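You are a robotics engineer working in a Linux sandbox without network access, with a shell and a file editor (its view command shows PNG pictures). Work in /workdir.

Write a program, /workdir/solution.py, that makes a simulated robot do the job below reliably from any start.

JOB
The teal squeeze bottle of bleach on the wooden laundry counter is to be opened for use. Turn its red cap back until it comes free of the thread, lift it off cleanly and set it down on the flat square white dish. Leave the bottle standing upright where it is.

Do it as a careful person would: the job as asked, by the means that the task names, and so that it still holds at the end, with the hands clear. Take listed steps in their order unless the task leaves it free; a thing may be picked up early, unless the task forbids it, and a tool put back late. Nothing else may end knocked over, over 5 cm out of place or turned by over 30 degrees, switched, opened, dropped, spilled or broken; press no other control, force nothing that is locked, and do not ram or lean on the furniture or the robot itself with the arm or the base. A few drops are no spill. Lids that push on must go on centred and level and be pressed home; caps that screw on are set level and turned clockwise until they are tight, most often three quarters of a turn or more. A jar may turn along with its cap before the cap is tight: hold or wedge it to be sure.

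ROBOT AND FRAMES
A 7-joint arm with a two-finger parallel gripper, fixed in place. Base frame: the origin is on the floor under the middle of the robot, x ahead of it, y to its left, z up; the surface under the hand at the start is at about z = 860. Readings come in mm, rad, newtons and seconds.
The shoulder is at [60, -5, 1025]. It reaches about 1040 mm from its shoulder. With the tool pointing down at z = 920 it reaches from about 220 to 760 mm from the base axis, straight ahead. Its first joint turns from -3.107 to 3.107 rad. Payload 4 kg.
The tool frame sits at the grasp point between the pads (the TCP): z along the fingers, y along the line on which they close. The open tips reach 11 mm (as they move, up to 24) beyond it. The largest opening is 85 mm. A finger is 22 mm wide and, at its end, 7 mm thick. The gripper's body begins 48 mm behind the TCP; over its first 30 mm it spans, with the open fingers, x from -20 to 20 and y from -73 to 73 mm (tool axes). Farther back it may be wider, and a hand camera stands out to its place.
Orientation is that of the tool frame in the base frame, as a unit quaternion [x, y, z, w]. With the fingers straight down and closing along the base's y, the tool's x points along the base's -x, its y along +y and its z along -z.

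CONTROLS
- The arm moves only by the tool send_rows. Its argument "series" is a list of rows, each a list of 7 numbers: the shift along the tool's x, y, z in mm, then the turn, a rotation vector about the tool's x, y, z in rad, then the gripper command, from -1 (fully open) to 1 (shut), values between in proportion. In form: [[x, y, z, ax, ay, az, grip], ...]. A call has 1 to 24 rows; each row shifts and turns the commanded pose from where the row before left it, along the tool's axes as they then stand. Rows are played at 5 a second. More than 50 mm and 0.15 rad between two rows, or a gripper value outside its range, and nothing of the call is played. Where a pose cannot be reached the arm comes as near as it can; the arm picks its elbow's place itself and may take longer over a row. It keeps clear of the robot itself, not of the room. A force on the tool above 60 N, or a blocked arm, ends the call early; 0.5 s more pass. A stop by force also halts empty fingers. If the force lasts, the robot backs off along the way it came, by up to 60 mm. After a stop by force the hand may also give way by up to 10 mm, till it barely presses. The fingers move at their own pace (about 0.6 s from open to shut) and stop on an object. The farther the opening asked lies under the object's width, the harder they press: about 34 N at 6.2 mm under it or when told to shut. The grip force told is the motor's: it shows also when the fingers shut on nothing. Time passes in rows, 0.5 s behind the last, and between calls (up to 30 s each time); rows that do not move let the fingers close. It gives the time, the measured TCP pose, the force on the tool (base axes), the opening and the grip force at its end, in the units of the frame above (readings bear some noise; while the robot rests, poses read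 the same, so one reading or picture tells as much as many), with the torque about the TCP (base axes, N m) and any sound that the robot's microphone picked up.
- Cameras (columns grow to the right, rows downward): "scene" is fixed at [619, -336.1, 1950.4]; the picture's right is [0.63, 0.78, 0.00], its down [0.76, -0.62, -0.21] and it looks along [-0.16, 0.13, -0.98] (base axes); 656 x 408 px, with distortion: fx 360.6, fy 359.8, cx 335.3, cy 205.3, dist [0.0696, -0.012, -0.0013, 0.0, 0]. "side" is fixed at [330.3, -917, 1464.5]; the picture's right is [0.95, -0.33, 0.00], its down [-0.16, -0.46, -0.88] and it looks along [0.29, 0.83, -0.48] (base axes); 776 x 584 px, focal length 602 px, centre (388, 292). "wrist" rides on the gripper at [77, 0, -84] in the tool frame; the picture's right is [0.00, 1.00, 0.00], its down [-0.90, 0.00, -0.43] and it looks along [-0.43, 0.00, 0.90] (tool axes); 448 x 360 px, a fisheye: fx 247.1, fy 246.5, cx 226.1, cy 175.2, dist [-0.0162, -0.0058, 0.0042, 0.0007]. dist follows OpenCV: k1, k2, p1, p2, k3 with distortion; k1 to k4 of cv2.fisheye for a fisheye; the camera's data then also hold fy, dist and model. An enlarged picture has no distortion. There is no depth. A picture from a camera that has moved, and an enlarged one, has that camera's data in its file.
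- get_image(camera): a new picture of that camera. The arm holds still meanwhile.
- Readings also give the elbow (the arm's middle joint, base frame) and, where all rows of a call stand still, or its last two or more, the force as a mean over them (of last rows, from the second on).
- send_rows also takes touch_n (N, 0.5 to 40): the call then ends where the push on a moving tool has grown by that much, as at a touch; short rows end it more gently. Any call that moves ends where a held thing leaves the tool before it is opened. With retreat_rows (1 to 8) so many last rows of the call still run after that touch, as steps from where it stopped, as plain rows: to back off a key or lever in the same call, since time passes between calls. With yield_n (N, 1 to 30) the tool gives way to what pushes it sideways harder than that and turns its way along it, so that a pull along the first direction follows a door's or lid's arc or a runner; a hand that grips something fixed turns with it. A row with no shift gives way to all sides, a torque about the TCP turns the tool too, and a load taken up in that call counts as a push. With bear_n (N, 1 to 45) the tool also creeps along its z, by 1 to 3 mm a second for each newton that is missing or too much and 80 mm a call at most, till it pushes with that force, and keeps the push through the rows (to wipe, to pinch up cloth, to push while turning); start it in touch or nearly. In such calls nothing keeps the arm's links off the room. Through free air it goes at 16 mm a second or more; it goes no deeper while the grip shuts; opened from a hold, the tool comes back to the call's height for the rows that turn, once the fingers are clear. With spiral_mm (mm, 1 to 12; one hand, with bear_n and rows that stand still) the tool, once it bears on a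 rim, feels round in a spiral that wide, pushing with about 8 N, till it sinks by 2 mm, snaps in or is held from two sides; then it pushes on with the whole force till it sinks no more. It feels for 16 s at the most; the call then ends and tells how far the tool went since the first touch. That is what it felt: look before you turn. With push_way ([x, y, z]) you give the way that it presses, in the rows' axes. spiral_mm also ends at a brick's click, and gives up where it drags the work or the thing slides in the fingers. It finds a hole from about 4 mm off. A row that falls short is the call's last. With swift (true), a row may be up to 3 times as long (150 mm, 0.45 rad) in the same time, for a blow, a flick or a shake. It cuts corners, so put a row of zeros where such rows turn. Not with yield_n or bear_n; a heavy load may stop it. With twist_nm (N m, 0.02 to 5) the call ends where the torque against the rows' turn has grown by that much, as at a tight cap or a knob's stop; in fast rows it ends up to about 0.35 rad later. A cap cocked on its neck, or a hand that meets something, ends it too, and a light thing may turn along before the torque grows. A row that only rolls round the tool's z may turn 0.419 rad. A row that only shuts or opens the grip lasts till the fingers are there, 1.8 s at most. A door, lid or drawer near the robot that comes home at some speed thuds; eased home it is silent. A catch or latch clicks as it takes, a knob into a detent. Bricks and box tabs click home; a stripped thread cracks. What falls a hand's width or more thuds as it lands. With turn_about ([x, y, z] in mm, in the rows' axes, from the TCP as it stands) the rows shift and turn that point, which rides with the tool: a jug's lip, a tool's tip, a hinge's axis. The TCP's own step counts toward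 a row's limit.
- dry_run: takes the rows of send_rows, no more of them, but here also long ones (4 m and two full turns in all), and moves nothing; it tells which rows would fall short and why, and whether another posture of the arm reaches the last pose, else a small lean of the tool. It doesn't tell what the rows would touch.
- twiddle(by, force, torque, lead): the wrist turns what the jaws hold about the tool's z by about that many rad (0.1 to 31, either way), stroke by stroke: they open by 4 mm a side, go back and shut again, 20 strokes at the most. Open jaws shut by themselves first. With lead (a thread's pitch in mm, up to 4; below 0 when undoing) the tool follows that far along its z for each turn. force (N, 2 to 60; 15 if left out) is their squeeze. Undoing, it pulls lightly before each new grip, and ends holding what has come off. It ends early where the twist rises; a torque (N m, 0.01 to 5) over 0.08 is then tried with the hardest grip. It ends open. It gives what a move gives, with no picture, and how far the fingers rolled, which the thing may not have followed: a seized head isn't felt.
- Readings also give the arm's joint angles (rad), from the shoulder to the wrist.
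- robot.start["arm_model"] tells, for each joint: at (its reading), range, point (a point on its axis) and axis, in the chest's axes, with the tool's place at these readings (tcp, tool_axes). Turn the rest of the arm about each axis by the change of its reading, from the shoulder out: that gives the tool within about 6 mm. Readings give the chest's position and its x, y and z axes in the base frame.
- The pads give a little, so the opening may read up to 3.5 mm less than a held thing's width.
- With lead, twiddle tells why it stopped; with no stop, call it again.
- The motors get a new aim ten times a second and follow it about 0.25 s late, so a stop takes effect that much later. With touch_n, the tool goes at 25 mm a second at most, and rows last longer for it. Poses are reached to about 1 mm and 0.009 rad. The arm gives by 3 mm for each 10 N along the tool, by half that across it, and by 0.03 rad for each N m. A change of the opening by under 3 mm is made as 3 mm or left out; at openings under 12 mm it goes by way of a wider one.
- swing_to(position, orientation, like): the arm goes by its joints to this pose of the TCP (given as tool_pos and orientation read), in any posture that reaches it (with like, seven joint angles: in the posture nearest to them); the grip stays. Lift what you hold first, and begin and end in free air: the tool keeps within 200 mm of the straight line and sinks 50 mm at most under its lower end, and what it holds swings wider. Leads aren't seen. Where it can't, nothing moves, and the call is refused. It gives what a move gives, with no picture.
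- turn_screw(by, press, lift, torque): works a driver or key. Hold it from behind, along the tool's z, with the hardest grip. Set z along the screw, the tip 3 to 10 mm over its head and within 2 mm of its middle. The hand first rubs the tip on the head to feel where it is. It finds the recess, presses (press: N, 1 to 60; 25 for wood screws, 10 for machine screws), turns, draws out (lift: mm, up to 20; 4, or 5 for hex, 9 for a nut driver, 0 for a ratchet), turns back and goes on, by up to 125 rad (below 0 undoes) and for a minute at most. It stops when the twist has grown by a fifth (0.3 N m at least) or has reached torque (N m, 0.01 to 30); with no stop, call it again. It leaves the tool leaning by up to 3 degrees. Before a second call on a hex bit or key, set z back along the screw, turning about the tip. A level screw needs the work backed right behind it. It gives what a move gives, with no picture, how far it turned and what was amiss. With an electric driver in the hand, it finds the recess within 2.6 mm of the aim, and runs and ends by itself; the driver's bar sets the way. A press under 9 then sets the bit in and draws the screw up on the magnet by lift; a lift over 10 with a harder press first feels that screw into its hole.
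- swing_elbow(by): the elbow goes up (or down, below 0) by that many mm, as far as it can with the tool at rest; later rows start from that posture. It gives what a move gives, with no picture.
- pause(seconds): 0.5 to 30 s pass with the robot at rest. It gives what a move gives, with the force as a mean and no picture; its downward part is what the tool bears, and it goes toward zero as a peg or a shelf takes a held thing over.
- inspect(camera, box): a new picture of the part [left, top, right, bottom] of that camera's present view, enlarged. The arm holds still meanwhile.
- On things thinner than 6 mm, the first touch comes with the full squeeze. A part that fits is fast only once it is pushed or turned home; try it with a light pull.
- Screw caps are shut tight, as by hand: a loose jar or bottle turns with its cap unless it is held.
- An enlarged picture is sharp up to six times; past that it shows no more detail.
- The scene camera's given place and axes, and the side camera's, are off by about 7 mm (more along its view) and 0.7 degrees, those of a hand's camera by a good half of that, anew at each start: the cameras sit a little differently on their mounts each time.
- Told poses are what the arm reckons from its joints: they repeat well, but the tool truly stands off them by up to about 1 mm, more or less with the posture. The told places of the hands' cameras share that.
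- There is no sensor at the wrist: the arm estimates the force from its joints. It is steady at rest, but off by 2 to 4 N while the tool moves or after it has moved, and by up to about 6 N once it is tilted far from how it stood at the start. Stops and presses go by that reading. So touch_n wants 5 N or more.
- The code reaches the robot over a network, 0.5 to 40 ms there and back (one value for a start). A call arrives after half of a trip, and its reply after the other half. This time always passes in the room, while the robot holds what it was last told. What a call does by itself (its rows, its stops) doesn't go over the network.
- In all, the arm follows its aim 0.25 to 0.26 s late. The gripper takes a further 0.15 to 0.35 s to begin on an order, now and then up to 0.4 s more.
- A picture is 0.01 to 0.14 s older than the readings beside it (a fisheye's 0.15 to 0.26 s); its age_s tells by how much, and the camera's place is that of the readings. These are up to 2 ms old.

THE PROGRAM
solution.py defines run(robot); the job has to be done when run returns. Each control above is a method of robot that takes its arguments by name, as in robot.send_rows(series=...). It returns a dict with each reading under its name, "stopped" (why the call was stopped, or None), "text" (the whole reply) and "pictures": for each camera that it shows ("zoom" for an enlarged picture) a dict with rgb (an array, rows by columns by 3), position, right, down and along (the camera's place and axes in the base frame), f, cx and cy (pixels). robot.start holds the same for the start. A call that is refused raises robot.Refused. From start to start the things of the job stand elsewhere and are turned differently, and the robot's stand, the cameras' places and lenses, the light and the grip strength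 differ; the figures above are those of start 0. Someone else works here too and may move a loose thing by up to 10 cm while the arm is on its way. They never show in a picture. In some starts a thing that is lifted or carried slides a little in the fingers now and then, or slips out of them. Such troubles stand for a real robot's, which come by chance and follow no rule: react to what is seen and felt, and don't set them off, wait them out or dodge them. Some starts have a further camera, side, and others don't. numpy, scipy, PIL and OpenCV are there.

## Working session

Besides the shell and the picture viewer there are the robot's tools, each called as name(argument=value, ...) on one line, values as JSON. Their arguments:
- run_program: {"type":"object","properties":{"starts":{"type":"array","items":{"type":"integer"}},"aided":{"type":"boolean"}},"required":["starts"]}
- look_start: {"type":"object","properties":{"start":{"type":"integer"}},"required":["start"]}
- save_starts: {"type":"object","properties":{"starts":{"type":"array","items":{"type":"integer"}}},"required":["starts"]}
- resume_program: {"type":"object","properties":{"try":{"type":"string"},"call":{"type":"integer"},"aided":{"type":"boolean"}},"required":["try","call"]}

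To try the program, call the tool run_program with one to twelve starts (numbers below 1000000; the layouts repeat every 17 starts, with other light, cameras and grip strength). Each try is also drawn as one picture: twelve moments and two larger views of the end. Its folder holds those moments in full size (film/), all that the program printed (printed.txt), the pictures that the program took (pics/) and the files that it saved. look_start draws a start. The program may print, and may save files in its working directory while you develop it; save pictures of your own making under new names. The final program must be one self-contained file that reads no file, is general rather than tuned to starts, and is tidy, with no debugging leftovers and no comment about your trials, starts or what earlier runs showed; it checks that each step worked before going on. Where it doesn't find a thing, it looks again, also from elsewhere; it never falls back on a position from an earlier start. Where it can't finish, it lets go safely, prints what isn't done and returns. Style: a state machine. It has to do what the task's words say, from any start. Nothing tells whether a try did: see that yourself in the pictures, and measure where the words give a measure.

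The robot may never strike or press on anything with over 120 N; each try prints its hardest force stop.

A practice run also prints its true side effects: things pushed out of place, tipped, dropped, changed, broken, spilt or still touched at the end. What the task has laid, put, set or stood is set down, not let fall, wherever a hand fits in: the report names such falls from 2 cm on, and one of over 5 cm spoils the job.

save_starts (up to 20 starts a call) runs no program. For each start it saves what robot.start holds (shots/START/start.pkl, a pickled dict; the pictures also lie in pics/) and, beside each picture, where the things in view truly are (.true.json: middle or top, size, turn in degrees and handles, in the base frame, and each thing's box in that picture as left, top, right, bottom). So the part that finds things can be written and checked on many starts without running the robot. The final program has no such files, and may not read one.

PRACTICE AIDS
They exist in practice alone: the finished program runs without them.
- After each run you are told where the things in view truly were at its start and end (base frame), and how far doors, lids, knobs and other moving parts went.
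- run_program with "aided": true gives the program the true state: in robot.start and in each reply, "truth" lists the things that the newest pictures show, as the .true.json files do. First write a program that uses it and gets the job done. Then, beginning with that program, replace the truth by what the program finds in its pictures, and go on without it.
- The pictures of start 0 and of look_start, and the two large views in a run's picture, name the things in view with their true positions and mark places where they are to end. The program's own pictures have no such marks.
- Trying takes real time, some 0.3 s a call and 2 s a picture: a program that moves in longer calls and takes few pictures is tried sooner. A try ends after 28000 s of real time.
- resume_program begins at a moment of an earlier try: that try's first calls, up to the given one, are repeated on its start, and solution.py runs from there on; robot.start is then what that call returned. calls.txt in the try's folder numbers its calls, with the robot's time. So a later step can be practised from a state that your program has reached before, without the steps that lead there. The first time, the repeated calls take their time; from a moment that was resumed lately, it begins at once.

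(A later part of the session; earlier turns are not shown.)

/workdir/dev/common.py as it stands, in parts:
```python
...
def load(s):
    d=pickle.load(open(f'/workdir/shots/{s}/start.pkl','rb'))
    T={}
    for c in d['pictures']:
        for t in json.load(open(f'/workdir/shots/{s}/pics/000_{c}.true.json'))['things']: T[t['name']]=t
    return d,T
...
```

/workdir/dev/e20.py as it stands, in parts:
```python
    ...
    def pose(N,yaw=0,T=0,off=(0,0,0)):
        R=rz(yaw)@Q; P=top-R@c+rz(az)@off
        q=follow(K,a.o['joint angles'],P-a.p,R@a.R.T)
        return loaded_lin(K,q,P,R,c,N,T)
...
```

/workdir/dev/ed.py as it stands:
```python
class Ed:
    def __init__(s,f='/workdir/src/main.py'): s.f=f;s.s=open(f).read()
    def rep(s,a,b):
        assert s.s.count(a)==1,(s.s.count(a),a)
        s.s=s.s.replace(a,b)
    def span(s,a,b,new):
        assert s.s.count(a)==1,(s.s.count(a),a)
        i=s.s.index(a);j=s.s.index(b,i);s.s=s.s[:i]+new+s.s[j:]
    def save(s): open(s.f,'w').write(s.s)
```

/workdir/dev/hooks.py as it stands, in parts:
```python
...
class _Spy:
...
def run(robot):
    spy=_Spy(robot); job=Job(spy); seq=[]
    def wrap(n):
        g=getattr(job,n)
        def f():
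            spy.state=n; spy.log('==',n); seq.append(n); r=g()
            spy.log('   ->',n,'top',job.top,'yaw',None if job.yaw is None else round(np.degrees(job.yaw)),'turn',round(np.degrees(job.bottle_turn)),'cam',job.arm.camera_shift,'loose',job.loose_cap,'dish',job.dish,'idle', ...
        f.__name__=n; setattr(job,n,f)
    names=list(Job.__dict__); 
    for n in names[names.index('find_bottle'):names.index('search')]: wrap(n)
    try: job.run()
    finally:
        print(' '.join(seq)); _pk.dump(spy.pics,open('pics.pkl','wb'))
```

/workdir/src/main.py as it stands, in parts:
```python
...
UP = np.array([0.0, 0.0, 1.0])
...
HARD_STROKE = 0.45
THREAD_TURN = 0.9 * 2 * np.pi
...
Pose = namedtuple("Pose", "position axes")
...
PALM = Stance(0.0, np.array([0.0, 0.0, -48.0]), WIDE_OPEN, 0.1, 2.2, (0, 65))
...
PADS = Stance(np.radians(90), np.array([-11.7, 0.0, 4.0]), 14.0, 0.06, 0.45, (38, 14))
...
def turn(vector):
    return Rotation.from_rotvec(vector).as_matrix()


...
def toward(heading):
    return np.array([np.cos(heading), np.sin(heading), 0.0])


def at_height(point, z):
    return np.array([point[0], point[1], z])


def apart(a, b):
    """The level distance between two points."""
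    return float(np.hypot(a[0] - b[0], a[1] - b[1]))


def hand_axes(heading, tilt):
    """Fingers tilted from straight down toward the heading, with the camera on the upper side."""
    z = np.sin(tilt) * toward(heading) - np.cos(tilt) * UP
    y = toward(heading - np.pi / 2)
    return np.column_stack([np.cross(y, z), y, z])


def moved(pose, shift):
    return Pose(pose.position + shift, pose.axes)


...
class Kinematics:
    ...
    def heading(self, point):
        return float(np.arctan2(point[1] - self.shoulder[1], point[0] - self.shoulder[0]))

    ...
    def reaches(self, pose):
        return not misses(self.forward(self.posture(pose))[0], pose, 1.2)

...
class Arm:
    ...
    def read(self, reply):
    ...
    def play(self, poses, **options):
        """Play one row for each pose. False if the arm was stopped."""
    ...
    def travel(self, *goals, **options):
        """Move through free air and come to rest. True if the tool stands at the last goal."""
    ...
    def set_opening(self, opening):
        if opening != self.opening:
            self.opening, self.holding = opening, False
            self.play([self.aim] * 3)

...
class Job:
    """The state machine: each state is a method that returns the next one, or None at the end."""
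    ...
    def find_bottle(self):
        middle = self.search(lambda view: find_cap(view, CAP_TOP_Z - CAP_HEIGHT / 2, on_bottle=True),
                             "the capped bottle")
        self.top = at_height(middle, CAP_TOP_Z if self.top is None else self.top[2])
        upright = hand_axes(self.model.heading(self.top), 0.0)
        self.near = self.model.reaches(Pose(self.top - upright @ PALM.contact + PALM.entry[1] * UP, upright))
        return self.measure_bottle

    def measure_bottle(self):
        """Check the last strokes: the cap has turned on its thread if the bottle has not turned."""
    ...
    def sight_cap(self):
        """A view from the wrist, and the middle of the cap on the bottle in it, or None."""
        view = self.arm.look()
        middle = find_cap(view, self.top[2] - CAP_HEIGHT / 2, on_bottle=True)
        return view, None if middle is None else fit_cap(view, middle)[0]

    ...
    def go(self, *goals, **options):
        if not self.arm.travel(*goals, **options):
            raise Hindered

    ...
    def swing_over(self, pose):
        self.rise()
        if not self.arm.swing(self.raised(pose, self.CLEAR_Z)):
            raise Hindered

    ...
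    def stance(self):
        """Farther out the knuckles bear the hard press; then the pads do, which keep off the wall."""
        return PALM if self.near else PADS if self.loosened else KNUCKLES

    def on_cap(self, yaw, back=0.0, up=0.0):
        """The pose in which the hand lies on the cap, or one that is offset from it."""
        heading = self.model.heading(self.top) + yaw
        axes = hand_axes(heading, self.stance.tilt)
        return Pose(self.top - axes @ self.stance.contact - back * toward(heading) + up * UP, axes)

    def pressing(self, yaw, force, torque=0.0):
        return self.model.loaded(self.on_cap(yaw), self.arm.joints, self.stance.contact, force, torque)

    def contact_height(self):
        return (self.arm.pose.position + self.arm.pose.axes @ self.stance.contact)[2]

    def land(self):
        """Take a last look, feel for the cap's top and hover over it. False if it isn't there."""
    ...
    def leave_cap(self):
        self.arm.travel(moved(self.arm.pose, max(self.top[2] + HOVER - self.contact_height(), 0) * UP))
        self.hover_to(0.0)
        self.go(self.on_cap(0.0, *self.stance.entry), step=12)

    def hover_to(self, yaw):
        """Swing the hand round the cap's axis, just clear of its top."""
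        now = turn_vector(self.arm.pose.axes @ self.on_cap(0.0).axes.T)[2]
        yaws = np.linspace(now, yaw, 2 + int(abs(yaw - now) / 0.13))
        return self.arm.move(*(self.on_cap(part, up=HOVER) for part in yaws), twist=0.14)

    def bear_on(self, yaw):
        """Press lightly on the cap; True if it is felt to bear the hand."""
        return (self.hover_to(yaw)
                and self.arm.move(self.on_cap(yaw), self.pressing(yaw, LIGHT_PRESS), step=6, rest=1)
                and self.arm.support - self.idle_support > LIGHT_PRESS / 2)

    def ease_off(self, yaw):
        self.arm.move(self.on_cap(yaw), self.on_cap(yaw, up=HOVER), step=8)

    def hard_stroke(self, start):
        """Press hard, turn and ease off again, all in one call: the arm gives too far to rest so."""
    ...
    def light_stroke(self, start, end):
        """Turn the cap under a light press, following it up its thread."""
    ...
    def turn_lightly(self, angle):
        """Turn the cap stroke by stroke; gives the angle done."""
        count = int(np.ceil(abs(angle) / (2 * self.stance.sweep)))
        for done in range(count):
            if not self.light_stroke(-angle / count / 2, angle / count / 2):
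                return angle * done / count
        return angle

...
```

```bash
cd /workdir/dev && cat > e22.py <<'E'

def run(robot):
    global KNUCKLES
    K0=KNUCKLES
    spy=_Spy(robot); j=Job(spy); spy.state='x'
    j.find_bottle(); j.measure_bottle(); assert j.land()
    def st():
        b,l=spy.T['thick bleach bottle'],spy.T['lid']
        return np.array(b['centre'],float),b['yaw'],(l['yaw']-b['yaw']+90)%360-90
    off=j.top-st()[0]; off[2]=0; z0=j.top[2]
    def stroke(a,b,F,rad=0,tan=0,pace=.0375):
        j.top=at_height(st()[0]+off,j.top[2]); p0,y0,r0=st(); h=j.model.heading(j.top)
        j.bear_on(a); sh=(rad*toward(h)+tan*toward(h+np.pi/2))/55
        P=lambda y,f,t=0: moved(j.pressing(y,f,t),sh*f)
        n=max(3,int(abs(b-a)/pace)+1)
        poses=[P(a,max(20,p*F)) for p in (.6,.8,.92,.98,1,1)]+[P(y,F,.4*np.sign(b-a)) for y in [*np.linspace(a,b,n),b]]+[P(b,max(20,f)) for f in (.75*F,.5*F,20,20)]
        ok=j.arm.play(poses); j.ease_off(b); p1,y1,r1=st()
        return (y1-y0+180)%360-180,r1-r0,ok
    def setv(tilt=81,op=24):
        global KNUCKLES
        KNUCKLES=K0._replace(tilt=np.radians(tilt),opening=op); j.hover_to(0.0); j.arm.set_opening(j.stance.opening)
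    for v in (NEAR if j.near else FAR):
        setv()
        for _ in range(4):
            r=st()[2]
            if r<=1: break
            a=min(np.radians(r+1),.45); stroke(a/2,-a/2,55,2*(not j.near))
        v=dict(v); o=f"{v} {st()[2]:.0f}:"; y=v.pop('y',-.1); kw={k:v.pop(k) for k in('rad','tan','pace') if k in v}; setv(**v); p=st()[0]
        for F in ((25,30) if j.near else ())+(35,40,45,50,55):
            db,dr,ok=stroke(y,y+.2,F,**kw); o+=f" {F}:{db:.0f}/{dr:.0f}"+('' if ok else '!')
            if dr>db: break
        print(o,'walk',(turn(-j.model.heading(p)*UP)@(st()[0]-p))[:2].round())
NEAR=[{},dict(pace=.017),dict(pace=.1),dict(rad=3),dict(rad=-3),{}]
FAR=[dict(tilt=77),dict(tilt=79,rad=2),dict(tilt=75),dict(tilt=79,rad=5),dict(tilt=79,tan=3),dict(tilt=79,tan=-3),dict(tilt=79,pace=.017),dict(tilt=79,pace=.1),dict(tilt=79),{}]
E
cat ../src/main.py hooks.py e22.py > ../solution.py
```

```text
(no output)
```

run_program(starts=[19,17,3,10,48], aided=true)

```text
start 19: the program ran to its end; ended at 536 s after 259 calls; force stops 0; side effects: bleach was pushed out of place; picture: runs/036_start19/film.png
truly, at the start (base frame, mm): thick bleach bottle middle [392.0, -769.0, 991.0], turned 59.0 degrees; tablet dish middle [74.0, -543.0, 864.0], turned -19.0 degrees; spin dryer crank middle [300.0, -627.0, 1013.0], turned to 0.0 degrees (shut 0.0, open 360.0)
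truly, at the end (base frame, mm): thick bleach bottle middle [344.0, -773.0, 991.0], turned -18.0 degrees; tablet dish middle [74.0, -543.0, 864.0], turned -19.0 degrees; lid middle [344.0, -773.0, 1113.0], turned -11.0 degrees; spin dryer crank middle [300.0, -627.0, 1013.0], turned to 0.0 degrees (shut 0.0, open 360.0); spin dryer lid middle [163.0, -772.0, 1014.0], turned to -0.0 degrees (shut 0.0, open 95.0); spin dryer basket middle [166.0, -774.0, 932.0], turned to 0.0 degrees (shut 0.0, open 360.0)
truly, parts that move: spin dryer crank turns from 0 (shut) to 360 (open) degrees: 0 at the start, 0 to 0 on the way, 0 at the end; spin dryer lid turns from 0 (shut) to 95 (open) degrees: -0 at the start, -0 to -0 on the way, -0 at the end; spin dryer basket turns from 0 (shut) to 360 (open) degrees: 0 at the start, 0 to 0 on the way, 0 at the end
{'tilt': 77} 0: 35:6/0 40:5/1 45:5/0 50:5/0 55:5/3 walk [  2. -10.]
{'tilt': 79, 'rad': 2} 1: 35:6/1 40:10/0 45:9/0 50:10/0 55:3/8 walk [  2. -17.]
{'tilt': 75} 1: 35:7/0 40:3/-1 45:7/1 50:6/0 55:9/-1 walk [  0. -15.]
{'tilt': 79, 'rad': 5} 0: 35:9/1 40:10/0 45:10/-1 50:11/0 55:10/0 walk [  6. -21.]
{'tilt': 79, 'tan': 3} 0: 35:11/1 40:4/0 45:5/3 50:6/4 55:3/8 walk [-2. 10.]
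{'tilt': 79, 'tan': -3} 0: 35:6/0 40:8/1 45:7/0 50:4/5 walk [-7. -6.]
{'tilt': 79, 'pace': 0.017} 0: 35:6/0 40:4/1 45:2/4 walk [-2.  2.]
{'tilt': 79, 'pace': 0.1} 0: 35:5/0 40:4/2 45:5/1 50:2/7 walk [-1. -3.]
{'tilt': 79} 0: 35:2/0 40:7/1 45:4/2 50:8/0 55:6/4 walk [-6.  2.]
{} 0: 35:10/0 40:8/1 45:10/0 50:10/0 55:5/6 walk [-10.   6.]

start 17: the program ran to its end; ended at 570 s after 284 calls; force stops 0; side effects: none; picture: runs/036_start17/film.png
truly, at the start (base frame, mm): thick bleach bottle middle [744.0, -331.0, 991.0], turned -45.0 degrees; tablet dish middle [322.0, -342.0, 864.0], turned 3.0 degrees; spin dryer crank middle [599.0, -304.0, 1013.0], turned to 0.0 degrees (shut 0.0, open 360.0)
truly, at the end (base frame, mm): thick bleach bottle middle [751.0, -296.0, 991.0], turned -32.0 degrees; tablet dish middle [322.0, -342.0, 864.0], turned 3.0 degrees; lid middle [751.0, -296.0, 1113.0], turned -26.0 degrees; spin dryer crank middle [599.0, -304.0, 1013.0], turned to 0.0 degrees (shut 0.0, open 360.0); spin dryer lid middle [577.0, -502.0, 1014.0], turned to -0.0 degrees (shut 0.0, open 95.0); spin dryer basket middle [581.0, -502.0, 932.0], turned to 0.0 degrees (shut 0.0, open 360.0); hand spa plug middle [861.0, 54.0, 1090.0], turned -95.0 degrees; hand spa cord middle [831.0, 46.0, 927.0]; hand spa middle [615.0, 7.0, 915.0], turned -95.0 degrees
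truly, parts that move: spin dryer crank turns from 0 (shut) to 360 (open) degrees: 0 at the start, 0 to 0 on the way, 0 at the end; spin dryer lid turns from 0 (shut) to 95 (open) degrees: -0 at the start, -0 to -0 on the way, -0 at the end; spin dryer basket turns from 0 (shut) to 360 (open) degrees: 0 at the start, 0 to 0 on the way, 0 at the end
{'tilt': 77} 0: 35:11/1 40:11/-1 45:10/2 50:0/11 walk [-0.  1.]
{'tilt': 79, 'rad': 2} 3: 35:12/-1 40:11/0 45:11/1 50:7/4 55:0/11 walk [ 6. -7.]
{'tilt': 75} 1: 35:7/0 40:7/3 45:9/1 50:6/4 55:0/12 walk [-1.  9.]
{'tilt': 79, 'rad': 5} 0: 35:11/0 40:11/0 45:11/0 50:11/0 55:9/2 walk [ 14. -14.]
{'tilt': 79, 'tan': 3} 0: 35:11/0 40:11/0 45:10/1 50:10/2 55:11/0 walk [-1. 18.]
{'tilt': 79, 'tan': -3} 0: 35:10/0 40:10/1 45:10/1 50:9/2 55:7/4 walk [-9. -3.]
{'tilt': 79, 'pace': 0.017} 0: 35:10/0 40:10/0 45:8/3 50:1/11 walk [-5.  8.]
{'tilt': 79, 'pace': 0.1} 0: 35:10/1 40:10/1 45:7/4 50:5/6 walk [-3.  1.]
{'tilt': 79} 0: 35:10/0 40:9/1 45:8/3 50:7/4 55:1/10 walk [-4.  7.]
{} 0: 35:11/1 40:11/0 45:10/1 50:9/2 55:9/2 walk [-7.  8.]

start 3: the program ran to its end; ended at 658 s after 305 calls; force stops 0; side effects: bleach was pushed out of place; picture: runs/036_start3/film.png
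truly, at the start (base frame, mm): thick bleach bottle middle [841.0, 290.0, 991.0], turned -69.0 degrees; tablet dish middle [601.0, 109.0, 864.0], turned 83.0 degrees
truly, at the end (base frame, mm): thick bleach bottle middle [864.0, 344.0, 991.0], turned 101.0 degrees; tablet dish middle [601.0, 109.0, 864.0], turned 83.0 degrees; lid middle [864.0, 344.0, 1113.0], turned 109.0 degrees; spin dryer crank middle [716.0, 243.0, 1013.0], turned to 0.0 degrees (shut 0.0, open 360.0); spin dryer lid middle [841.0, 88.0, 1014.0], turned to -0.0 degrees (shut 0.0, open 95.0); spin dryer basket middle [845.0, 90.0, 932.0], turned to 0.0 degrees (shut 0.0, open 360.0); hand spa plug middle [646.0, 681.0, 1090.0], turned -50.0 degrees
truly, parts that move: spin dryer crank turns from 0 (shut) to 360 (open) degrees: 0 at the start, 0 to 0 on the way, 0 at the end; spin dryer lid turns from 0 (shut) to 95 (open) degrees: -0 at the start, -0 to -0 on the way, -0 at the end; spin dryer basket turns from 0 (shut) to 360 (open) degrees: 0 at the start, 0 to 0 on the way, 0 at the end
{'tilt': 77} 0: 35:9/1 40:10/0 45:3/8 walk [-1.  5.]
{'tilt': 79, 'rad': 2} 4: 35:11/0 40:9/1 45:10/2 50:5/6 walk [ 4. -3.]
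{'tilt': 75} 6: 35:10/0 40:5/5 45:0/12 walk [-1.  1.]
{'tilt': 79, 'rad': 5} 1: 35:10/0 40:11/0 45:11/0 50:11/1 55:12/-1 walk [ 10. -18.]
{'tilt': 79, 'tan': 3} 1: 35:11/0 40:11/0 45:11/1 50:11/0 55:11/0 walk [ 9. 12.]
{'tilt': 79, 'tan': -3} 1: 35:10/1 40:8/1 45:5/6 walk [-1. -1.]
{'tilt': 79, 'pace': 0.017} 7: 35:10/-1 40:8/2 45:0/12 walk [-0.  2.]
{'tilt': 79, 'pace': 0.1} 5: 35:10/0 40:10/1 45:11/0 50:10/1 55:8/3 walk [ 1. -3.]
{'tilt': 79} 1: 35:10/1 40:11/0 45:9/2 50:2/9 walk [ 1. -4.]
{} 0: 35:11/0 40:11/0 45:9/2 50:5/6 walk [-1. -2.]

start 10: the program ran to its end; ended at 296 s after 159 calls; force stops 0; side effects: bleach was pushed out of place; picture: runs/036_start10/film.png
truly, at the start (base frame, mm): thick bleach bottle middle [318.0, 382.0, 991.0], turned -56.0 degrees; tablet dish middle [79.0, 340.0, 864.0], turned -51.0 degrees; lid middle [318.0, 382.0, 1112.0], turned -56.0 degrees; spin dryer crank middle [293.0, 619.0, 1013.0], turned to 0.0 degrees (shut 0.0, open 360.0)
truly, at the end (base frame, mm): thick bleach bottle middle [297.0, 369.0, 991.0], turned 176.0 degrees; tablet dish middle [79.0, 340.0, 864.0], turned -51.0 degrees; lid middle [297.0, 369.0, 1113.0], turned -169.0 degrees; spin dryer crank middle [293.0, 619.0, 1013.0], turned to 0.0 degrees (shut 0.0, open 360.0); spin dryer lid middle [492.0, 610.0, 1014.0], turned to -0.0 degrees (shut 0.0, open 95.0); spin dryer basket middle [492.0, 614.0, 932.0], turned to 0.0 degrees (shut 0.0, open 360.0); hand spa dial middle [-71.0, 524.0, 897.0], turned to 0.0 degrees (shut 0.0, open 120.0); hand spa middle [-18.0, 615.0, 915.0], turned -2.0 degrees
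truly, parts that move: spin dryer crank turns from 0 (shut) to 360 (open) degrees: 0 at the start, 0 to 0 on the way, 0 at the end; spin dryer lid turns from 0 (shut) to 95 (open) degrees: -0 at the start, -0 to -0 on the way, -0 at the end; spin dryer basket turns from 0 (shut) to 360 (open) degrees: 0 at the start, 0 to 0 on the way, 0 at the end; hand spa dial turns from 0 (shut) to 120 (open) degrees: 0 at the start, 0 to 0 on the way, 0 at the end
{} 0: 25:11/1 30:11/0 35:8/3 40:4/7 walk [-2.  2.]
{'pace': 0.017} 0: 25:11/0 30:11/0 35:10/1 40:1/9 walk [-2.  2.]
{'pace': 0.1} 1: 25:10/1 30:9/3 35:9/2 40:0/11 walk [-1.  0.]
{'rad': 3} 0: 25:11/0 30:10/2 35:7/4 40:9/2 45:1/10 walk [ 5. -2.]
{'rad': -3} 0: 25:11/1 30:12/-1 35:11/0 40:10/1 45:11/1 50:9/2 55:9/2 walk [-21.   9.]
{} 0: 25:11/1 30:10/1 35:9/2 40:0/11 walk [-1. -2.]

start 48: the program ran to its end; ended at 291 s after 157 calls; force stops 0; side effects: bleach was pushed out of place; picture: runs/036_start48/film.png
truly, at the start (base frame, mm): thick bleach bottle middle [460.0, 302.0, 991.0], turned -119.0 degrees; tablet dish middle [501.0, 68.0, 864.0], turned -124.0 degrees; lid middle [460.0, 302.0, 1112.0], turned -119.0 degrees; spin dryer crank middle [630.0, 314.0, 1013.0], turned to 0.0 degrees (shut 0.0, open 360.0)
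truly, at the end (base frame, mm): thick bleach bottle middle [434.0, 291.0, 991.0], turned 114.0 degrees; tablet dish middle [501.0, 68.0, 864.0], turned -124.0 degrees; lid middle [434.0, 291.0, 1113.0], turned 124.0 degrees; spin dryer crank middle [630.0, 314.0, 1013.0], turned to 0.0 degrees (shut 0.0, open 360.0); hand spa dial middle [289.0, 473.0, 897.0], turned to 0.0 degrees (shut 0.0, open 120.0); hand spa middle [388.0, 510.0, 915.0], turned -41.0 degrees; spin dryer lid middle [777.0, 180.0, 1014.0], turned to -0.0 degrees (shut 0.0, open 95.0); spin dryer basket middle [780.0, 183.0, 932.0], turned to 0.0 degrees (shut 0.0, open 360.0); hand spa plug middle [493.0, 737.0, 1090.0], turned -41.0 degrees; hand spa cord middle [482.0, 708.0, 927.0]
truly, parts that move: spin dryer crank turns from 0 (shut) to 360 (open) degrees: 0 at the start, 0 to 0 on the way, 0 at the end; hand spa dial turns from 0 (shut) to 120 (open) degrees: 0 at the start, 0 to 0 on the way, 0 at the end; spin dryer lid turns from 0 (shut) to 95 (open) degrees: -0 at the start, -0 to -0 on the way, -0 at the end; spin dryer basket turns from 0 (shut) to 360 (open) degrees: 0 at the start, 0 to 0 on the way, 0 at the end
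{} 0: 25:11/0 30:10/1 35:10/2 40:0/11 walk [-2.  2.]
{'pace': 0.017} 0: 25:11/0 30:11/0 35:10/1 40:0/11 walk [-1. -2.]
{'pace': 0.1} 0: 25:9/2 30:9/2 35:7/5 40:0/11 walk [-1. -0.]
{'rad': 3} 0: 25:11/1 30:11/0 35:10/1 40:1/10 walk [ 2. -2.]
{'rad': -3} 0: 25:11/0 30:11/1 35:11/0 40:10/1 45:9/3 50:10/1 55:8/3 walk [-18.   9.]
{} 0: 25:11/0 30:10/1 35:11/0 40:9/2 45:4/7 walk [-6. -0.]
```

```bash
cd /workdir/dev && cat > e23.py <<'E'

def run(robot):
    global KNUCKLES
    K0=KNUCKLES
    spy=_Spy(robot); j=Job(spy); spy.state='x'
    j.find_bottle(); j.measure_bottle(); assert j.land()
    def st():
        b,l=spy.T['thick bleach bottle'],spy.T['lid']
        return np.array(b['centre'],float),b['yaw'],(l['yaw']-b['yaw']+90)%360-90
    off=j.top-st()[0]; off[2]=0
    def play(prof,rad=1,tan=0):
        j.top=at_height(st()[0]+off,j.top[2]); p0,y0,r0=st(); h=j.model.heading(j.top)
        j.bear_on(prof[0][0]); sh=(rad*toward(h)+tan*toward(h+np.pi/2))/55
        y,F=prof[-1]; prof=prof+[(y,max(20,f)) for f in (.65*F,20,20)]
        poses=[];py=prof[0][0]
        for y,f in prof: poses.append(moved(j.pressing(y,f,.4*np.sign(y-py)),sh*f)); py=y
        assert len(poses)<=24,len(poses)
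        ok=j.arm.play(poses); j.ease_off(y); p1,y1,r1=st()
        return f"b{(y1-y0+180)%360-180:.0f}/c{r1-r0:.0f}"+('' if ok else '!')
    def plain(a,b,F): return [(a,max(20,p*F)) for p in (.6,.8,.92,.98,1,1)]+[(y,F) for y in [*np.linspace(a,b,13),b]]
    def B(a,F,w=.2,lo=34): return [(a+w/2,28),(a+w/2,lo)]+[(a+w*k/2,lo) for k in (0,0,1,2,2,1,0)]+[(a,(lo+2*F)/3),(a,.97*F),(a,F)]+[(y,F) for y in np.linspace(a,a+.45,10)[1:]]
    def C(a,F,w=.2): return [(a+w/2,p*F) for p in(.6,.8,.92)]+[(a+w*k/2,F*.97) for k in (0,0,1,2,2,1,0,0)]+[(y,F) for y in np.linspace(a,a+.45,11)[1:]]
    def tighten():
        for _ in range(4):
            r=st()[2]
            if r<=1: break
            a=min(np.radians(r+1),.6); play(plain(a/2,-a/2,55))
    if j.near:
        for k in range(2):
            print('over',play(plain(.2,-.2,55)),st()[2],[play(plain(-.1,.1,F)) for F in (35,40,45,50) if st()[2]<5]); tighten()
    for name,prof in (('A',plain(-.45,0,46)),('B',B(-.45,46)),('C',C(-.45,46)),('A2',plain(-.2,.25,46)),('B2',B(-.2,46)),('C2',C(-.2,46)))[:3 if j.near else 6]:
        o=name
        for rad,tan in ((1,0),(3,0),(-1,0),(1,2),(1,-2)):
            tighten(); o+=f" [{st()[2]:.0f}]"+play(prof,rad,tan)
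        print(o)
E
cat ../src/main.py hooks.py e23.py > ../solution.py
```

```text
(no output)
```

run_program(starts=[19,17,10], aided=true)

```text
start 19: the program ran to its end; ended at 691 s after 274 calls; force stops 0; side effects: bleach was pushed out of place; picture: runs/037_start19/film.png
truly, at the start (base frame, mm): thick bleach bottle middle [392.0, -769.0, 991.0], turned 59.0 degrees; tablet dish middle [74.0, -543.0, 864.0], turned -19.0 degrees; spin dryer crank middle [300.0, -627.0, 1013.0], turned to 0.0 degrees (shut 0.0, open 360.0)
truly, at the end (base frame, mm): thick bleach bottle middle [414.0, -771.0, 991.0], turned 23.0 degrees; tablet dish middle [74.0, -543.0, 864.0], turned -19.0 degrees; lid middle [414.0, -771.0, 1113.0], turned 29.0 degrees; spin dryer crank middle [300.0, -627.0, 1013.0], turned to 0.0 degrees (shut 0.0, open 360.0); spin dryer lid middle [163.0, -772.0, 1014.0], turned to -0.0 degrees (shut 0.0, open 95.0); spin dryer basket middle [166.0, -774.0, 932.0], turned to 0.0 degrees (shut 0.0, open 360.0); hand spa plug middle [724.0, -496.0, 1090.0], turned -132.0 degrees
truly, parts that move: spin dryer crank turns from 0 (shut) to 360 (open) degrees: 0 at the start, 0 to 0 on the way, 0 at the end; spin dryer lid turns from 0 (shut) to 95 (open) degrees: -0 at the start, -0 to -0 on the way, -0 at the end; spin dryer basket turns from 0 (shut) to 360 (open) degrees: 0 at the start, 0 to 0 on the way, 0 at the end
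A [0]b3/c22 [0]b24/c1 [1]b8/c17 [1]b24/c1 [0]b21/c4
B [1]b17/c3 [1]b18/c2 [1]b16/c3 [0]b15/c5 [1]b17/c2
C [0]b15/c3 [0]b13/c6 [0]b13/c5 [0]b11/c9 [1]b18/c2
A2 [0]b14/c6 [1]b21/c1 [0]b22/c1 [1]b13/c5 [0]b6/c17
B2 [1]b1/c14 [1]b14/c1 [1]b21/c5 [0]b8/c6 [0]b-5/c21
C2 [0]b-3/c20 [0]b4/c11 [0]b-4/c18 [-1]b21/c1 [0]b15/c6

start 17: the program ran to its end; ended at 601 s after 252 calls; force stops 0; side effects: bleach was pushed out of place; picture: runs/037_start17/film.png
truly, at the start (base frame, mm): thick bleach bottle middle [744.0, -331.0, 991.0], turned -45.0 degrees; tablet dish middle [322.0, -342.0, 864.0], turned 3.0 degrees; spin dryer crank middle [599.0, -304.0, 1013.0], turned to 0.0 degrees (shut 0.0, open 360.0)
truly, at the end (base frame, mm): thick bleach bottle middle [751.0, -328.0, 991.0], turned -114.0 degrees; tablet dish middle [322.0, -342.0, 864.0], turned 3.0 degrees; lid middle [751.0, -328.0, 1113.0], turned -95.0 degrees; spin dryer crank middle [599.0, -304.0, 1013.0], turned to 0.0 degrees (shut 0.0, open 360.0); spin dryer lid middle [577.0, -502.0, 1014.0], turned to -0.0 degrees (shut 0.0, open 95.0); spin dryer basket middle [581.0, -502.0, 932.0], turned to 0.0 degrees (shut 0.0, open 360.0); hand spa plug middle [861.0, 54.0, 1090.0], turned -95.0 degrees; hand spa cord middle [831.0, 46.0, 927.0]
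truly, parts that move: spin dryer crank turns from 0 (shut) to 360 (open) degrees: 0 at the start, 0 to 0 on the way, 0 at the end; spin dryer lid turns from 0 (shut) to 95 (open) degrees: -0 at the start, -0 to -0 on the way, -0 at the end; spin dryer basket turns from 0 (shut) to 360 (open) degrees: 0 at the start, 0 to 0 on the way, 0 at the end
A [0]b25/c1 [1]b23/c2 [1]b7/c18 [0]b15/c9 [0]b1/c24
B [0]b-3/c15 [0]b2/c18 [0]b10/c9 [1]b18/c2 [0]b3/c16
C [0]b0/c19 [0]b-3/c22 [0]b-2/c21 [0]b7/c12 [1]b13/c6
A2 [0]b18/c7 [0]b16/c8 [0]b19/c5 [0]b21/c4 [0]b12/c13
B2 [0]b19/c0 [0]b19/c1 [1]b17/c3 [0]b15/c4 [0]b1/c18
C2 [1]b-1/c20 [0]b17/c2 [0]b9/c10 [0]b5/c14 [0]b1/c19

start 10: the program ran to its end; ended at 357 s after 161 calls; force stops 0; side effects: none; picture: runs/037_start10/film.png
truly, at the start (base frame, mm): thick bleach bottle middle [318.0, 382.0, 991.0], turned -56.0 degrees; tablet dish middle [79.0, 340.0, 864.0], turned -51.0 degrees; lid middle [318.0, 382.0, 1112.0], turned -56.0 degrees; spin dryer crank middle [293.0, 619.0, 1013.0], turned to 0.0 degrees (shut 0.0, open 360.0)
truly, at the end (base frame, mm): thick bleach bottle middle [318.0, 380.0, 991.0], turned -54.0 degrees; tablet dish middle [79.0, 340.0, 864.0], turned -51.0 degrees; lid middle [318.0, 380.0, 1113.0], turned -29.0 degrees; spin dryer crank middle [293.0, 619.0, 1013.0], turned to 0.0 degrees (shut 0.0, open 360.0); spin dryer lid middle [492.0, 610.0, 1014.0], turned to -0.0 degrees (shut 0.0, open 95.0); spin dryer basket middle [492.0, 614.0, 932.0], turned to 0.0 degrees (shut 0.0, open 360.0)
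truly, parts that move: spin dryer crank turns from 0 (shut) to 360 (open) degrees: 0 at the start, 0 to 0 on the way, 0 at the end; spin dryer lid turns from 0 (shut) to 95 (open) degrees: -0 at the start, -0 to -0 on the way, -0 at the end; spin dryer basket turns from 0 (shut) to 360 (open) degrees: 0 at the start, 0 to 0 on the way, 0 at the end
over b-22/c0 0.0 ['b11/c0', 'b0/c11']
over b-22/c0 0.0 ['b10/c1', 'b1/c9']
A [0]b0/c25 [0]b8/c18 [0]b18/c7 [0]b0/c26 [0]b4/c22
B [0]b-5/c25 [0]b6/c13 [0]b-5/c25 [0]b9/c11 [0]b-5/c24
C [0]b5/c15 [0]b8/c12 [0]b-5/c25 [0]b0/c20 [0]b-5/c25
```

```bash
cd /workdir/dev && python - <<'E'
from ed import Ed
e=Ed()
e.rep('THREAD_TURN = 0.9 * 2 * np.pi\n','LOOSE_TURN, FREE_TURN = np.radians(50), np.radians(360)  # of the cap, from its seat\n')
e.rep('''        self.near = None         # whether an upright hand reaches over the cap
''','')
e.rep('''        self.loosened = False
        self.turn_left = THREAD_TURN
''','''        self.undone = 0.0        # how far it has turned the cap on the bottle
        self.stance = PALM
''')
e.span('''        upright = hand_axes(self.model.heading(self.top), 0.0)''','''        return self.measure_bottle''','')
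e.span('''        if self.place is None or apart(self.place, self.top) > 15:''','''    def pinch_cap''','''        if self.place is not None and apart(self.place, self.top) < 20:
            along = (yaw - self.yaw + np.pi / 2) % np.pi - np.pi / 2
            self.bottle_turn += along
            self.undone = max(self.undone - along, 0.0)
        self.place, self.yaw = self.top, yaw
        if self.bottle_turn > np.radians(17 if self.undone < np.pi else 26):
            return self.turn_bottle_back
        if self.undone < LOOSE_TURN:
            return self.loosen
        return self.unscrew if self.undone < FREE_TURN else self.pinch_cap

    def loosen(self):
        """Break the cap loose under a hard press, then try whether a light one is enough."""
        if self.land(KNUCKLES):
            if self.bear_on(-HARD_STROKE) and self.hard_stroke(-HARD_STROKE) and self.hard_stroke(0.0):
                self.ease_off(HARD_STROKE)
                self.turn_lightly(HARD_STROKE)
            self.leave_cap()
        return self.measure_bottle

    def turn_bottle_back(self):
        """Under a light press the bottle follows its cap, once that is snug again."""
        if self.land(KNUCKLES):
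            self.turn_lightly(-self.bottle_turn - np.clip(self.undone - 0.4, 0, 0.7 * FREE_TURN))
            self.leave_cap()
        return self.measure_bottle

    def unscrew(self):
        if self.land(PADS):
            self.turn_lightly(1.1 * FREE_TURN - self.undone)
            self.leave_cap()
        return self.measure_bottle

''')
e.rep('''            self.loosened, self.turn_left = False, THREAD_TURN
            return self.find_bottle
''','''            self.undone = 0.0
            return self.measure_bottle
''')
e.span('''    @property
    def stance''','    def on_cap','')
e.span('''    def land(self):''','''        middle = self.sight_cap()[1]''','''    def entry(self):
        return self.on_cap(0.0, *self.stance.entry)

    def land(self, far_stance):
        """Take a last look, feel for the cap's top and hover over it. False if it isn't there."""
        self.stance = PALM
        if not self.model.reaches(self.entry()):
            self.stance = far_stance
            self.swing_over(self.entry())
        self.go(self.entry())
''')
e.rep('self.go(moved(self.arm.pose, 6 * UP), entry, step=10)','self.go(moved(self.arm.pose, 6 * UP), self.entry(), step=10)')
e.rep('self.go(self.on_cap(0.0, *self.stance.entry), step=12)','self.go(self.entry(), step=12)')
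e.rep('''        if self.arm.play(poses):
            return True
''','''        if self.arm.play(poses):
            self.undone += HARD_STROKE
            return True
''')
e.rep('''        self.top = at_height(self.top, self.contact_height())
        self.ease_off(end)
''','''        self.top = at_height(self.top, self.contact_height())
        self.undone += end - start
        self.ease_off(end)
''')
e.span('''        """Turn the cap stroke by stroke; gives''','''
    # ---- holding''','''        """Turn the cap stroke by stroke, as long as the strokes go well."""
        count = int(np.ceil(abs(angle) / (2 * self.stance.sweep)))
        for _ in range(count):
            if not self.light_stroke(-angle / count / 2, angle / count / 2):
                break
''')
e.rep('''# offset of the pose from which it comes in.
''','''# offset of the pose from which it comes in. Where the palm does not reach, the knuckles bear the
# hard press, and the pads' sides, with which the fingers stick out less, the light one.
''')
e.save()
E
grep -n "loosened\|turn_left\|self.near" ../src/main.py
cat > faults.py <<'E'

# ======== fault injection (dev only)
def _inject(job, spy):
    b=spy.T.get('thick bleach bottle'); key=round(b['centre'][0]); mode=FAULTS.get(key); print('fault',mode)
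    if not mode: return
    arm=job.arm; done=[]
    def before(name,fn):
        g=getattr(job,name)
        def f(*a,**k):
            if not done: done.append(1); fn()
            return g(*a,**k)
        f.__name__=name; setattr(job,name,f)
    def drop():
        spy.send_rows(series=[[0,0,0,0,0,0,-.3]]*4); spy.send_rows(series=[[0,0,0,0,0,0,1]]*3)
    if mode=='weak':
        job.hard_press=26; before('turn_bottle_back',lambda:setattr(job,'hard_press',55))
    if mode=='short':
        before('unscrew',lambda:setattr(job,'undone',job.undone+np.radians(190)))
    if mode=='drop_lift': before('find_dish',drop)
    if mode=='drop_high': before('set_down',drop)
    if mode=='drop_low': before('lower',lambda:(arm.travel(moved(arm.pose,40*UP)),drop()))
    if mode=='drop_mid':
        def f():
            p=at_height((arm.pose.position+job.dish)/2,1180); arm.travel(Pose(p,arm.pose.axes)); drop()
        before('aim_at_dish',f)
E
python - <<'E'
s=open('/workdir/dev/hooks.py').read()
if '_inject' not in s:
    s=s.replace("    try: job.run()","    if '_inject' in globals(): _inject(job,spy)\n    try: job.run()")
    open('/workdir/dev/hooks.py','w').write(s)
import json,glob
o={}
for L in range(17):
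    for f in glob.glob(f'/workdir/shots/{L}/pics/*.true.json'):
        d=json.load(open(f))
        for t in (d if isinstance(d,list) else d.get('things',[])):
            if t['name']=='thick bleach bottle': o[L]=round(t['centre'][0])
print(o); json.dump(o,open('/workdir/dev/keys.json','w'))
E
cat > fb.sh <<'E'
#!/bin/bash
# usage: fb.sh start:mode ...
cd /workdir && cat src/main.py dev/hooks.py dev/faults.py > solution.py
python - "$@" >> solution.py <<'P'
import sys,json
k=json.load(open('/workdir/dev/keys.json'))
print('FAULTS =',{k[str(int(a.split(':')[0])%17)]:a.split(':')[1] for a in sys.argv[1:]})
P
python -c "import solution"; tail -1 solution.py
E
chmod +x fb.sh; ./fb.sh 39:weak 42:weak 40:short 43:short
```

```text
{0: 744, 1: 626, 2: 392, 3: 841, 4: 732, 5: 524, 6: 521, 7: 577, 8: 662, 9: 655, 10: 318, 11: 428, 12: 748, 13: 570, 14: 460, 15: 484, 16: 381}
FAULTS = {524: 'weak', 662: 'weak', 521: 'short', 655: 'short'}
```

run_program(starts=[39,42,40,43], aided=true)

```text
start 39: the program ran to its end; ended at 254 s after 133 calls; force stops 0; side effects: none; picture: runs/038_start39/film.png
truly, at the start (base frame, mm): thick bleach bottle middle [524.0, -137.0, 991.0], turned 99.0 degrees; tablet dish middle [410.0, -297.0, 864.0], turned 93.0 degrees; lid middle [524.0, -137.0, 1112.0], turned 99.0 degrees
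truly, at the end (base frame, mm): thick bleach bottle middle [523.0, -136.0, 991.0], turned 107.0 degrees; tablet dish middle [410.0, -297.0, 864.0], turned 93.0 degrees; lid middle [409.0, -298.0, 878.0], turned 23.0 degrees; spin dryer crank middle [705.0, -211.0, 1013.0], turned to 0.0 degrees (shut 0.0, open 360.0); spin dryer lid middle [716.0, -410.0, 1014.0], turned to -0.0 degrees (shut 0.0, open 95.0); spin dryer basket middle [720.0, -410.0, 932.0], turned to 0.0 degrees (shut 0.0, open 360.0)
truly, parts that move: spin dryer crank turns from 0 (shut) to 360 (open) degrees: 0 at the start, 0 to 0 on the way, 0 at the end; spin dryer lid turns from 0 (shut) to 95 (open) degrees: -0 at the start, -0 to -0 on the way, -0 at the end; hand spa dial turns from 0 (shut) to 120 (open) degrees: 0 at the start, 0 to 0 on the way, 0 at the end; spin dryer basket turns from 0 (shut) to 360 (open) degrees: 0 at the start, 0 to 0 on the way, 0 at the end
fault weak
Done: the cap lies on the dish and the bottle stands open in its place.
find_bottle measure_bottle loosen measure_bottle turn_bottle_back measure_bottle loosen measure_bottle unscrew measure_bottle pinch_cap lift_cap find_dish aim_at_dish set_down verify

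start 42: the program ran to its end; ended at 425 s after 206 calls; force stops 0; side effects: none; picture: runs/038_start42/film.png
truly, at the start (base frame, mm): thick bleach bottle middle [662.0, 431.0, 991.0], turned 99.0 degrees; tablet dish middle [425.0, 114.0, 864.0], turned 28.0 degrees
truly, at the end (base frame, mm): thick bleach bottle middle [663.0, 432.0, 991.0], turned 111.0 degrees; tablet dish middle [425.0, 114.0, 864.0], turned 28.0 degrees; lid middle [419.0, 118.0, 878.0], turned 67.0 degrees; spin dryer crank middle [648.0, 232.0, 1013.0], turned to 0.0 degrees (shut 0.0, open 360.0); spin dryer lid middle [778.0, 81.0, 1014.0], turned to -0.0 degrees (shut 0.0, open 95.0); hand spa dial middle [329.0, 430.0, 897.0], turned to 0.0 degrees (shut 0.0, open 120.0)
truly, parts that move: spin dryer crank turns from 0 (shut) to 360 (open) degrees: 0 at the start, 0 to 0 on the way, 0 at the end; spin dryer lid turns from 0 (shut) to 95 (open) degrees: -0 at the start, -0 to -0 on the way, -0 at the end; hand spa dial turns from 0 (shut) to 120 (open) degrees: 0 at the start, 0 to 0 on the way, 0 at the end; spin dryer basket turns from 0 (shut) to 360 (open) degrees: 0 at the start, 0 to 0 on the way, 0 at the end
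fault weak
Done: the cap lies on the dish and the bottle stands open in its place.
find_bottle measure_bottle loosen measure_bottle turn_bottle_back measure_bottle turn_bottle_back measure_bottle loosen measure_bottle unscrew measure_bottle pinch_cap lift_cap find_dish aim_at_dish set_down verify

start 40: the program ran to its end; ended at 292 s after 152 calls; force stops 0; side effects: none; picture: runs/038_start40/film.png
truly, at the start (base frame, mm): thick bleach bottle middle [521.0, 177.0, 991.0], turned 91.0 degrees; tablet dish middle [316.0, 228.0, 864.0], turned -146.0 degrees; lid middle [521.0, 177.0, 1112.0], turned 91.0 degrees; spin dryer crank middle [639.0, 325.0, 1013.0], turned to 0.0 degrees (shut 0.0, open 360.0)
truly, at the end (base frame, mm): thick bleach bottle middle [520.0, 177.0, 991.0], turned 93.0 degrees; tablet dish middle [316.0, 228.0, 864.0], turned -146.0 degrees; lid middle [319.0, 229.0, 878.0], turned -101.0 degrees; hand spa dial middle [299.0, 485.0, 897.0], turned to 0.0 degrees (shut 0.0, open 120.0); spin dryer crank middle [639.0, 325.0, 1013.0], turned to 0.0 degrees (shut 0.0, open 360.0)
truly, parts that move: spin dryer crank turns from 0 (shut) to 360 (open) degrees: 0 at the start, 0 to 0 on the way, 0 at the end; spin dryer lid turns from 0 (shut) to 95 (open) degrees: -0 at the start, -0 to -0 on the way, -0 at the end; spin dryer basket turns from 0 (shut) to 360 (open) degrees: 0 at the start, 0 to 0 on the way, 0 at the end; hand spa dial turns from 0 (shut) to 120 (open) degrees: 0 at the start, 0 to 0 on the way, 0 at the end; laundry cupboard right door turns from 0 (shut) to 95 (open) degrees: 0 at the start, 0 to 0 on the way, 0 at the end
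fault short
Done: the cap lies on the dish and the bottle stands open in its place.
find_bottle measure_bottle loosen measure_bottle unscrew measure_bottle pinch_cap lift_cap measure_bottle loosen measure_bottle unscrew measure_bottle pinch_cap lift_cap find_dish aim_at_dish set_down verify

start 43: the program ran to its end; ended at 402 s after 196 calls; force stops 0; side effects: none; picture: runs/038_start43/film.png
truly, at the start (base frame, mm): thick bleach bottle middle [655.0, 453.0, 991.0], turned 65.0 degrees; tablet dish middle [491.0, 28.0, 864.0], turned -18.0 degrees; hand spa dial middle [295.0, 482.0, 897.0], turned to 0.0 degrees (shut 0.0, open 120.0); spin dryer crank middle [624.0, 300.0, 1013.0], turned to 0.0 degrees (shut 0.0, open 360.0); hand spa middle [396.0, 512.0, 915.0], turned -45.0 degrees
truly, at the end (base frame, mm): thick bleach bottle middle [655.0, 453.0, 991.0], turned 70.0 degrees; tablet dish middle [491.0, 28.0, 864.0], turned -18.0 degrees; lid middle [491.0, 30.0, 878.0], turned -137.0 degrees; spin dryer crank middle [624.0, 300.0, 1013.0], turned to 0.0 degrees (shut 0.0, open 360.0); spin dryer lid middle [761.0, 156.0, 1014.0], turned to -0.0 degrees (shut 0.0, open 95.0); spin dryer basket middle [764.0, 159.0, 932.0], turned to 0.0 degrees (shut 0.0, open 360.0)
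truly, parts that move: hand spa dial turns from 0 (shut) to 120 (open) degrees: 0 at the start, 0 to 0 on the way, 0 at the end; spin dryer crank turns from 0 (shut) to 360 (open) degrees: 0 at the start, 0 to 0 on the way, 0 at the end; spin dryer lid turns from 0 (shut) to 95 (open) degrees: -0 at the start, -0 to -0 on the way, -0 at the end; spin dryer basket turns from 0 (shut) to 360 (open) degrees: 0 at the start, 0 to 0 on the way, 0 at the end
fault short
Done: the cap lies on the dish and the bottle stands open in its place.
find_bottle measure_bottle loosen measure_bottle unscrew measure_bottle pinch_cap lift_cap measure_bottle loosen measure_bottle unscrew measure_bottle pinch_cap lift_cap find_dish aim_at_dish set_down verify
```

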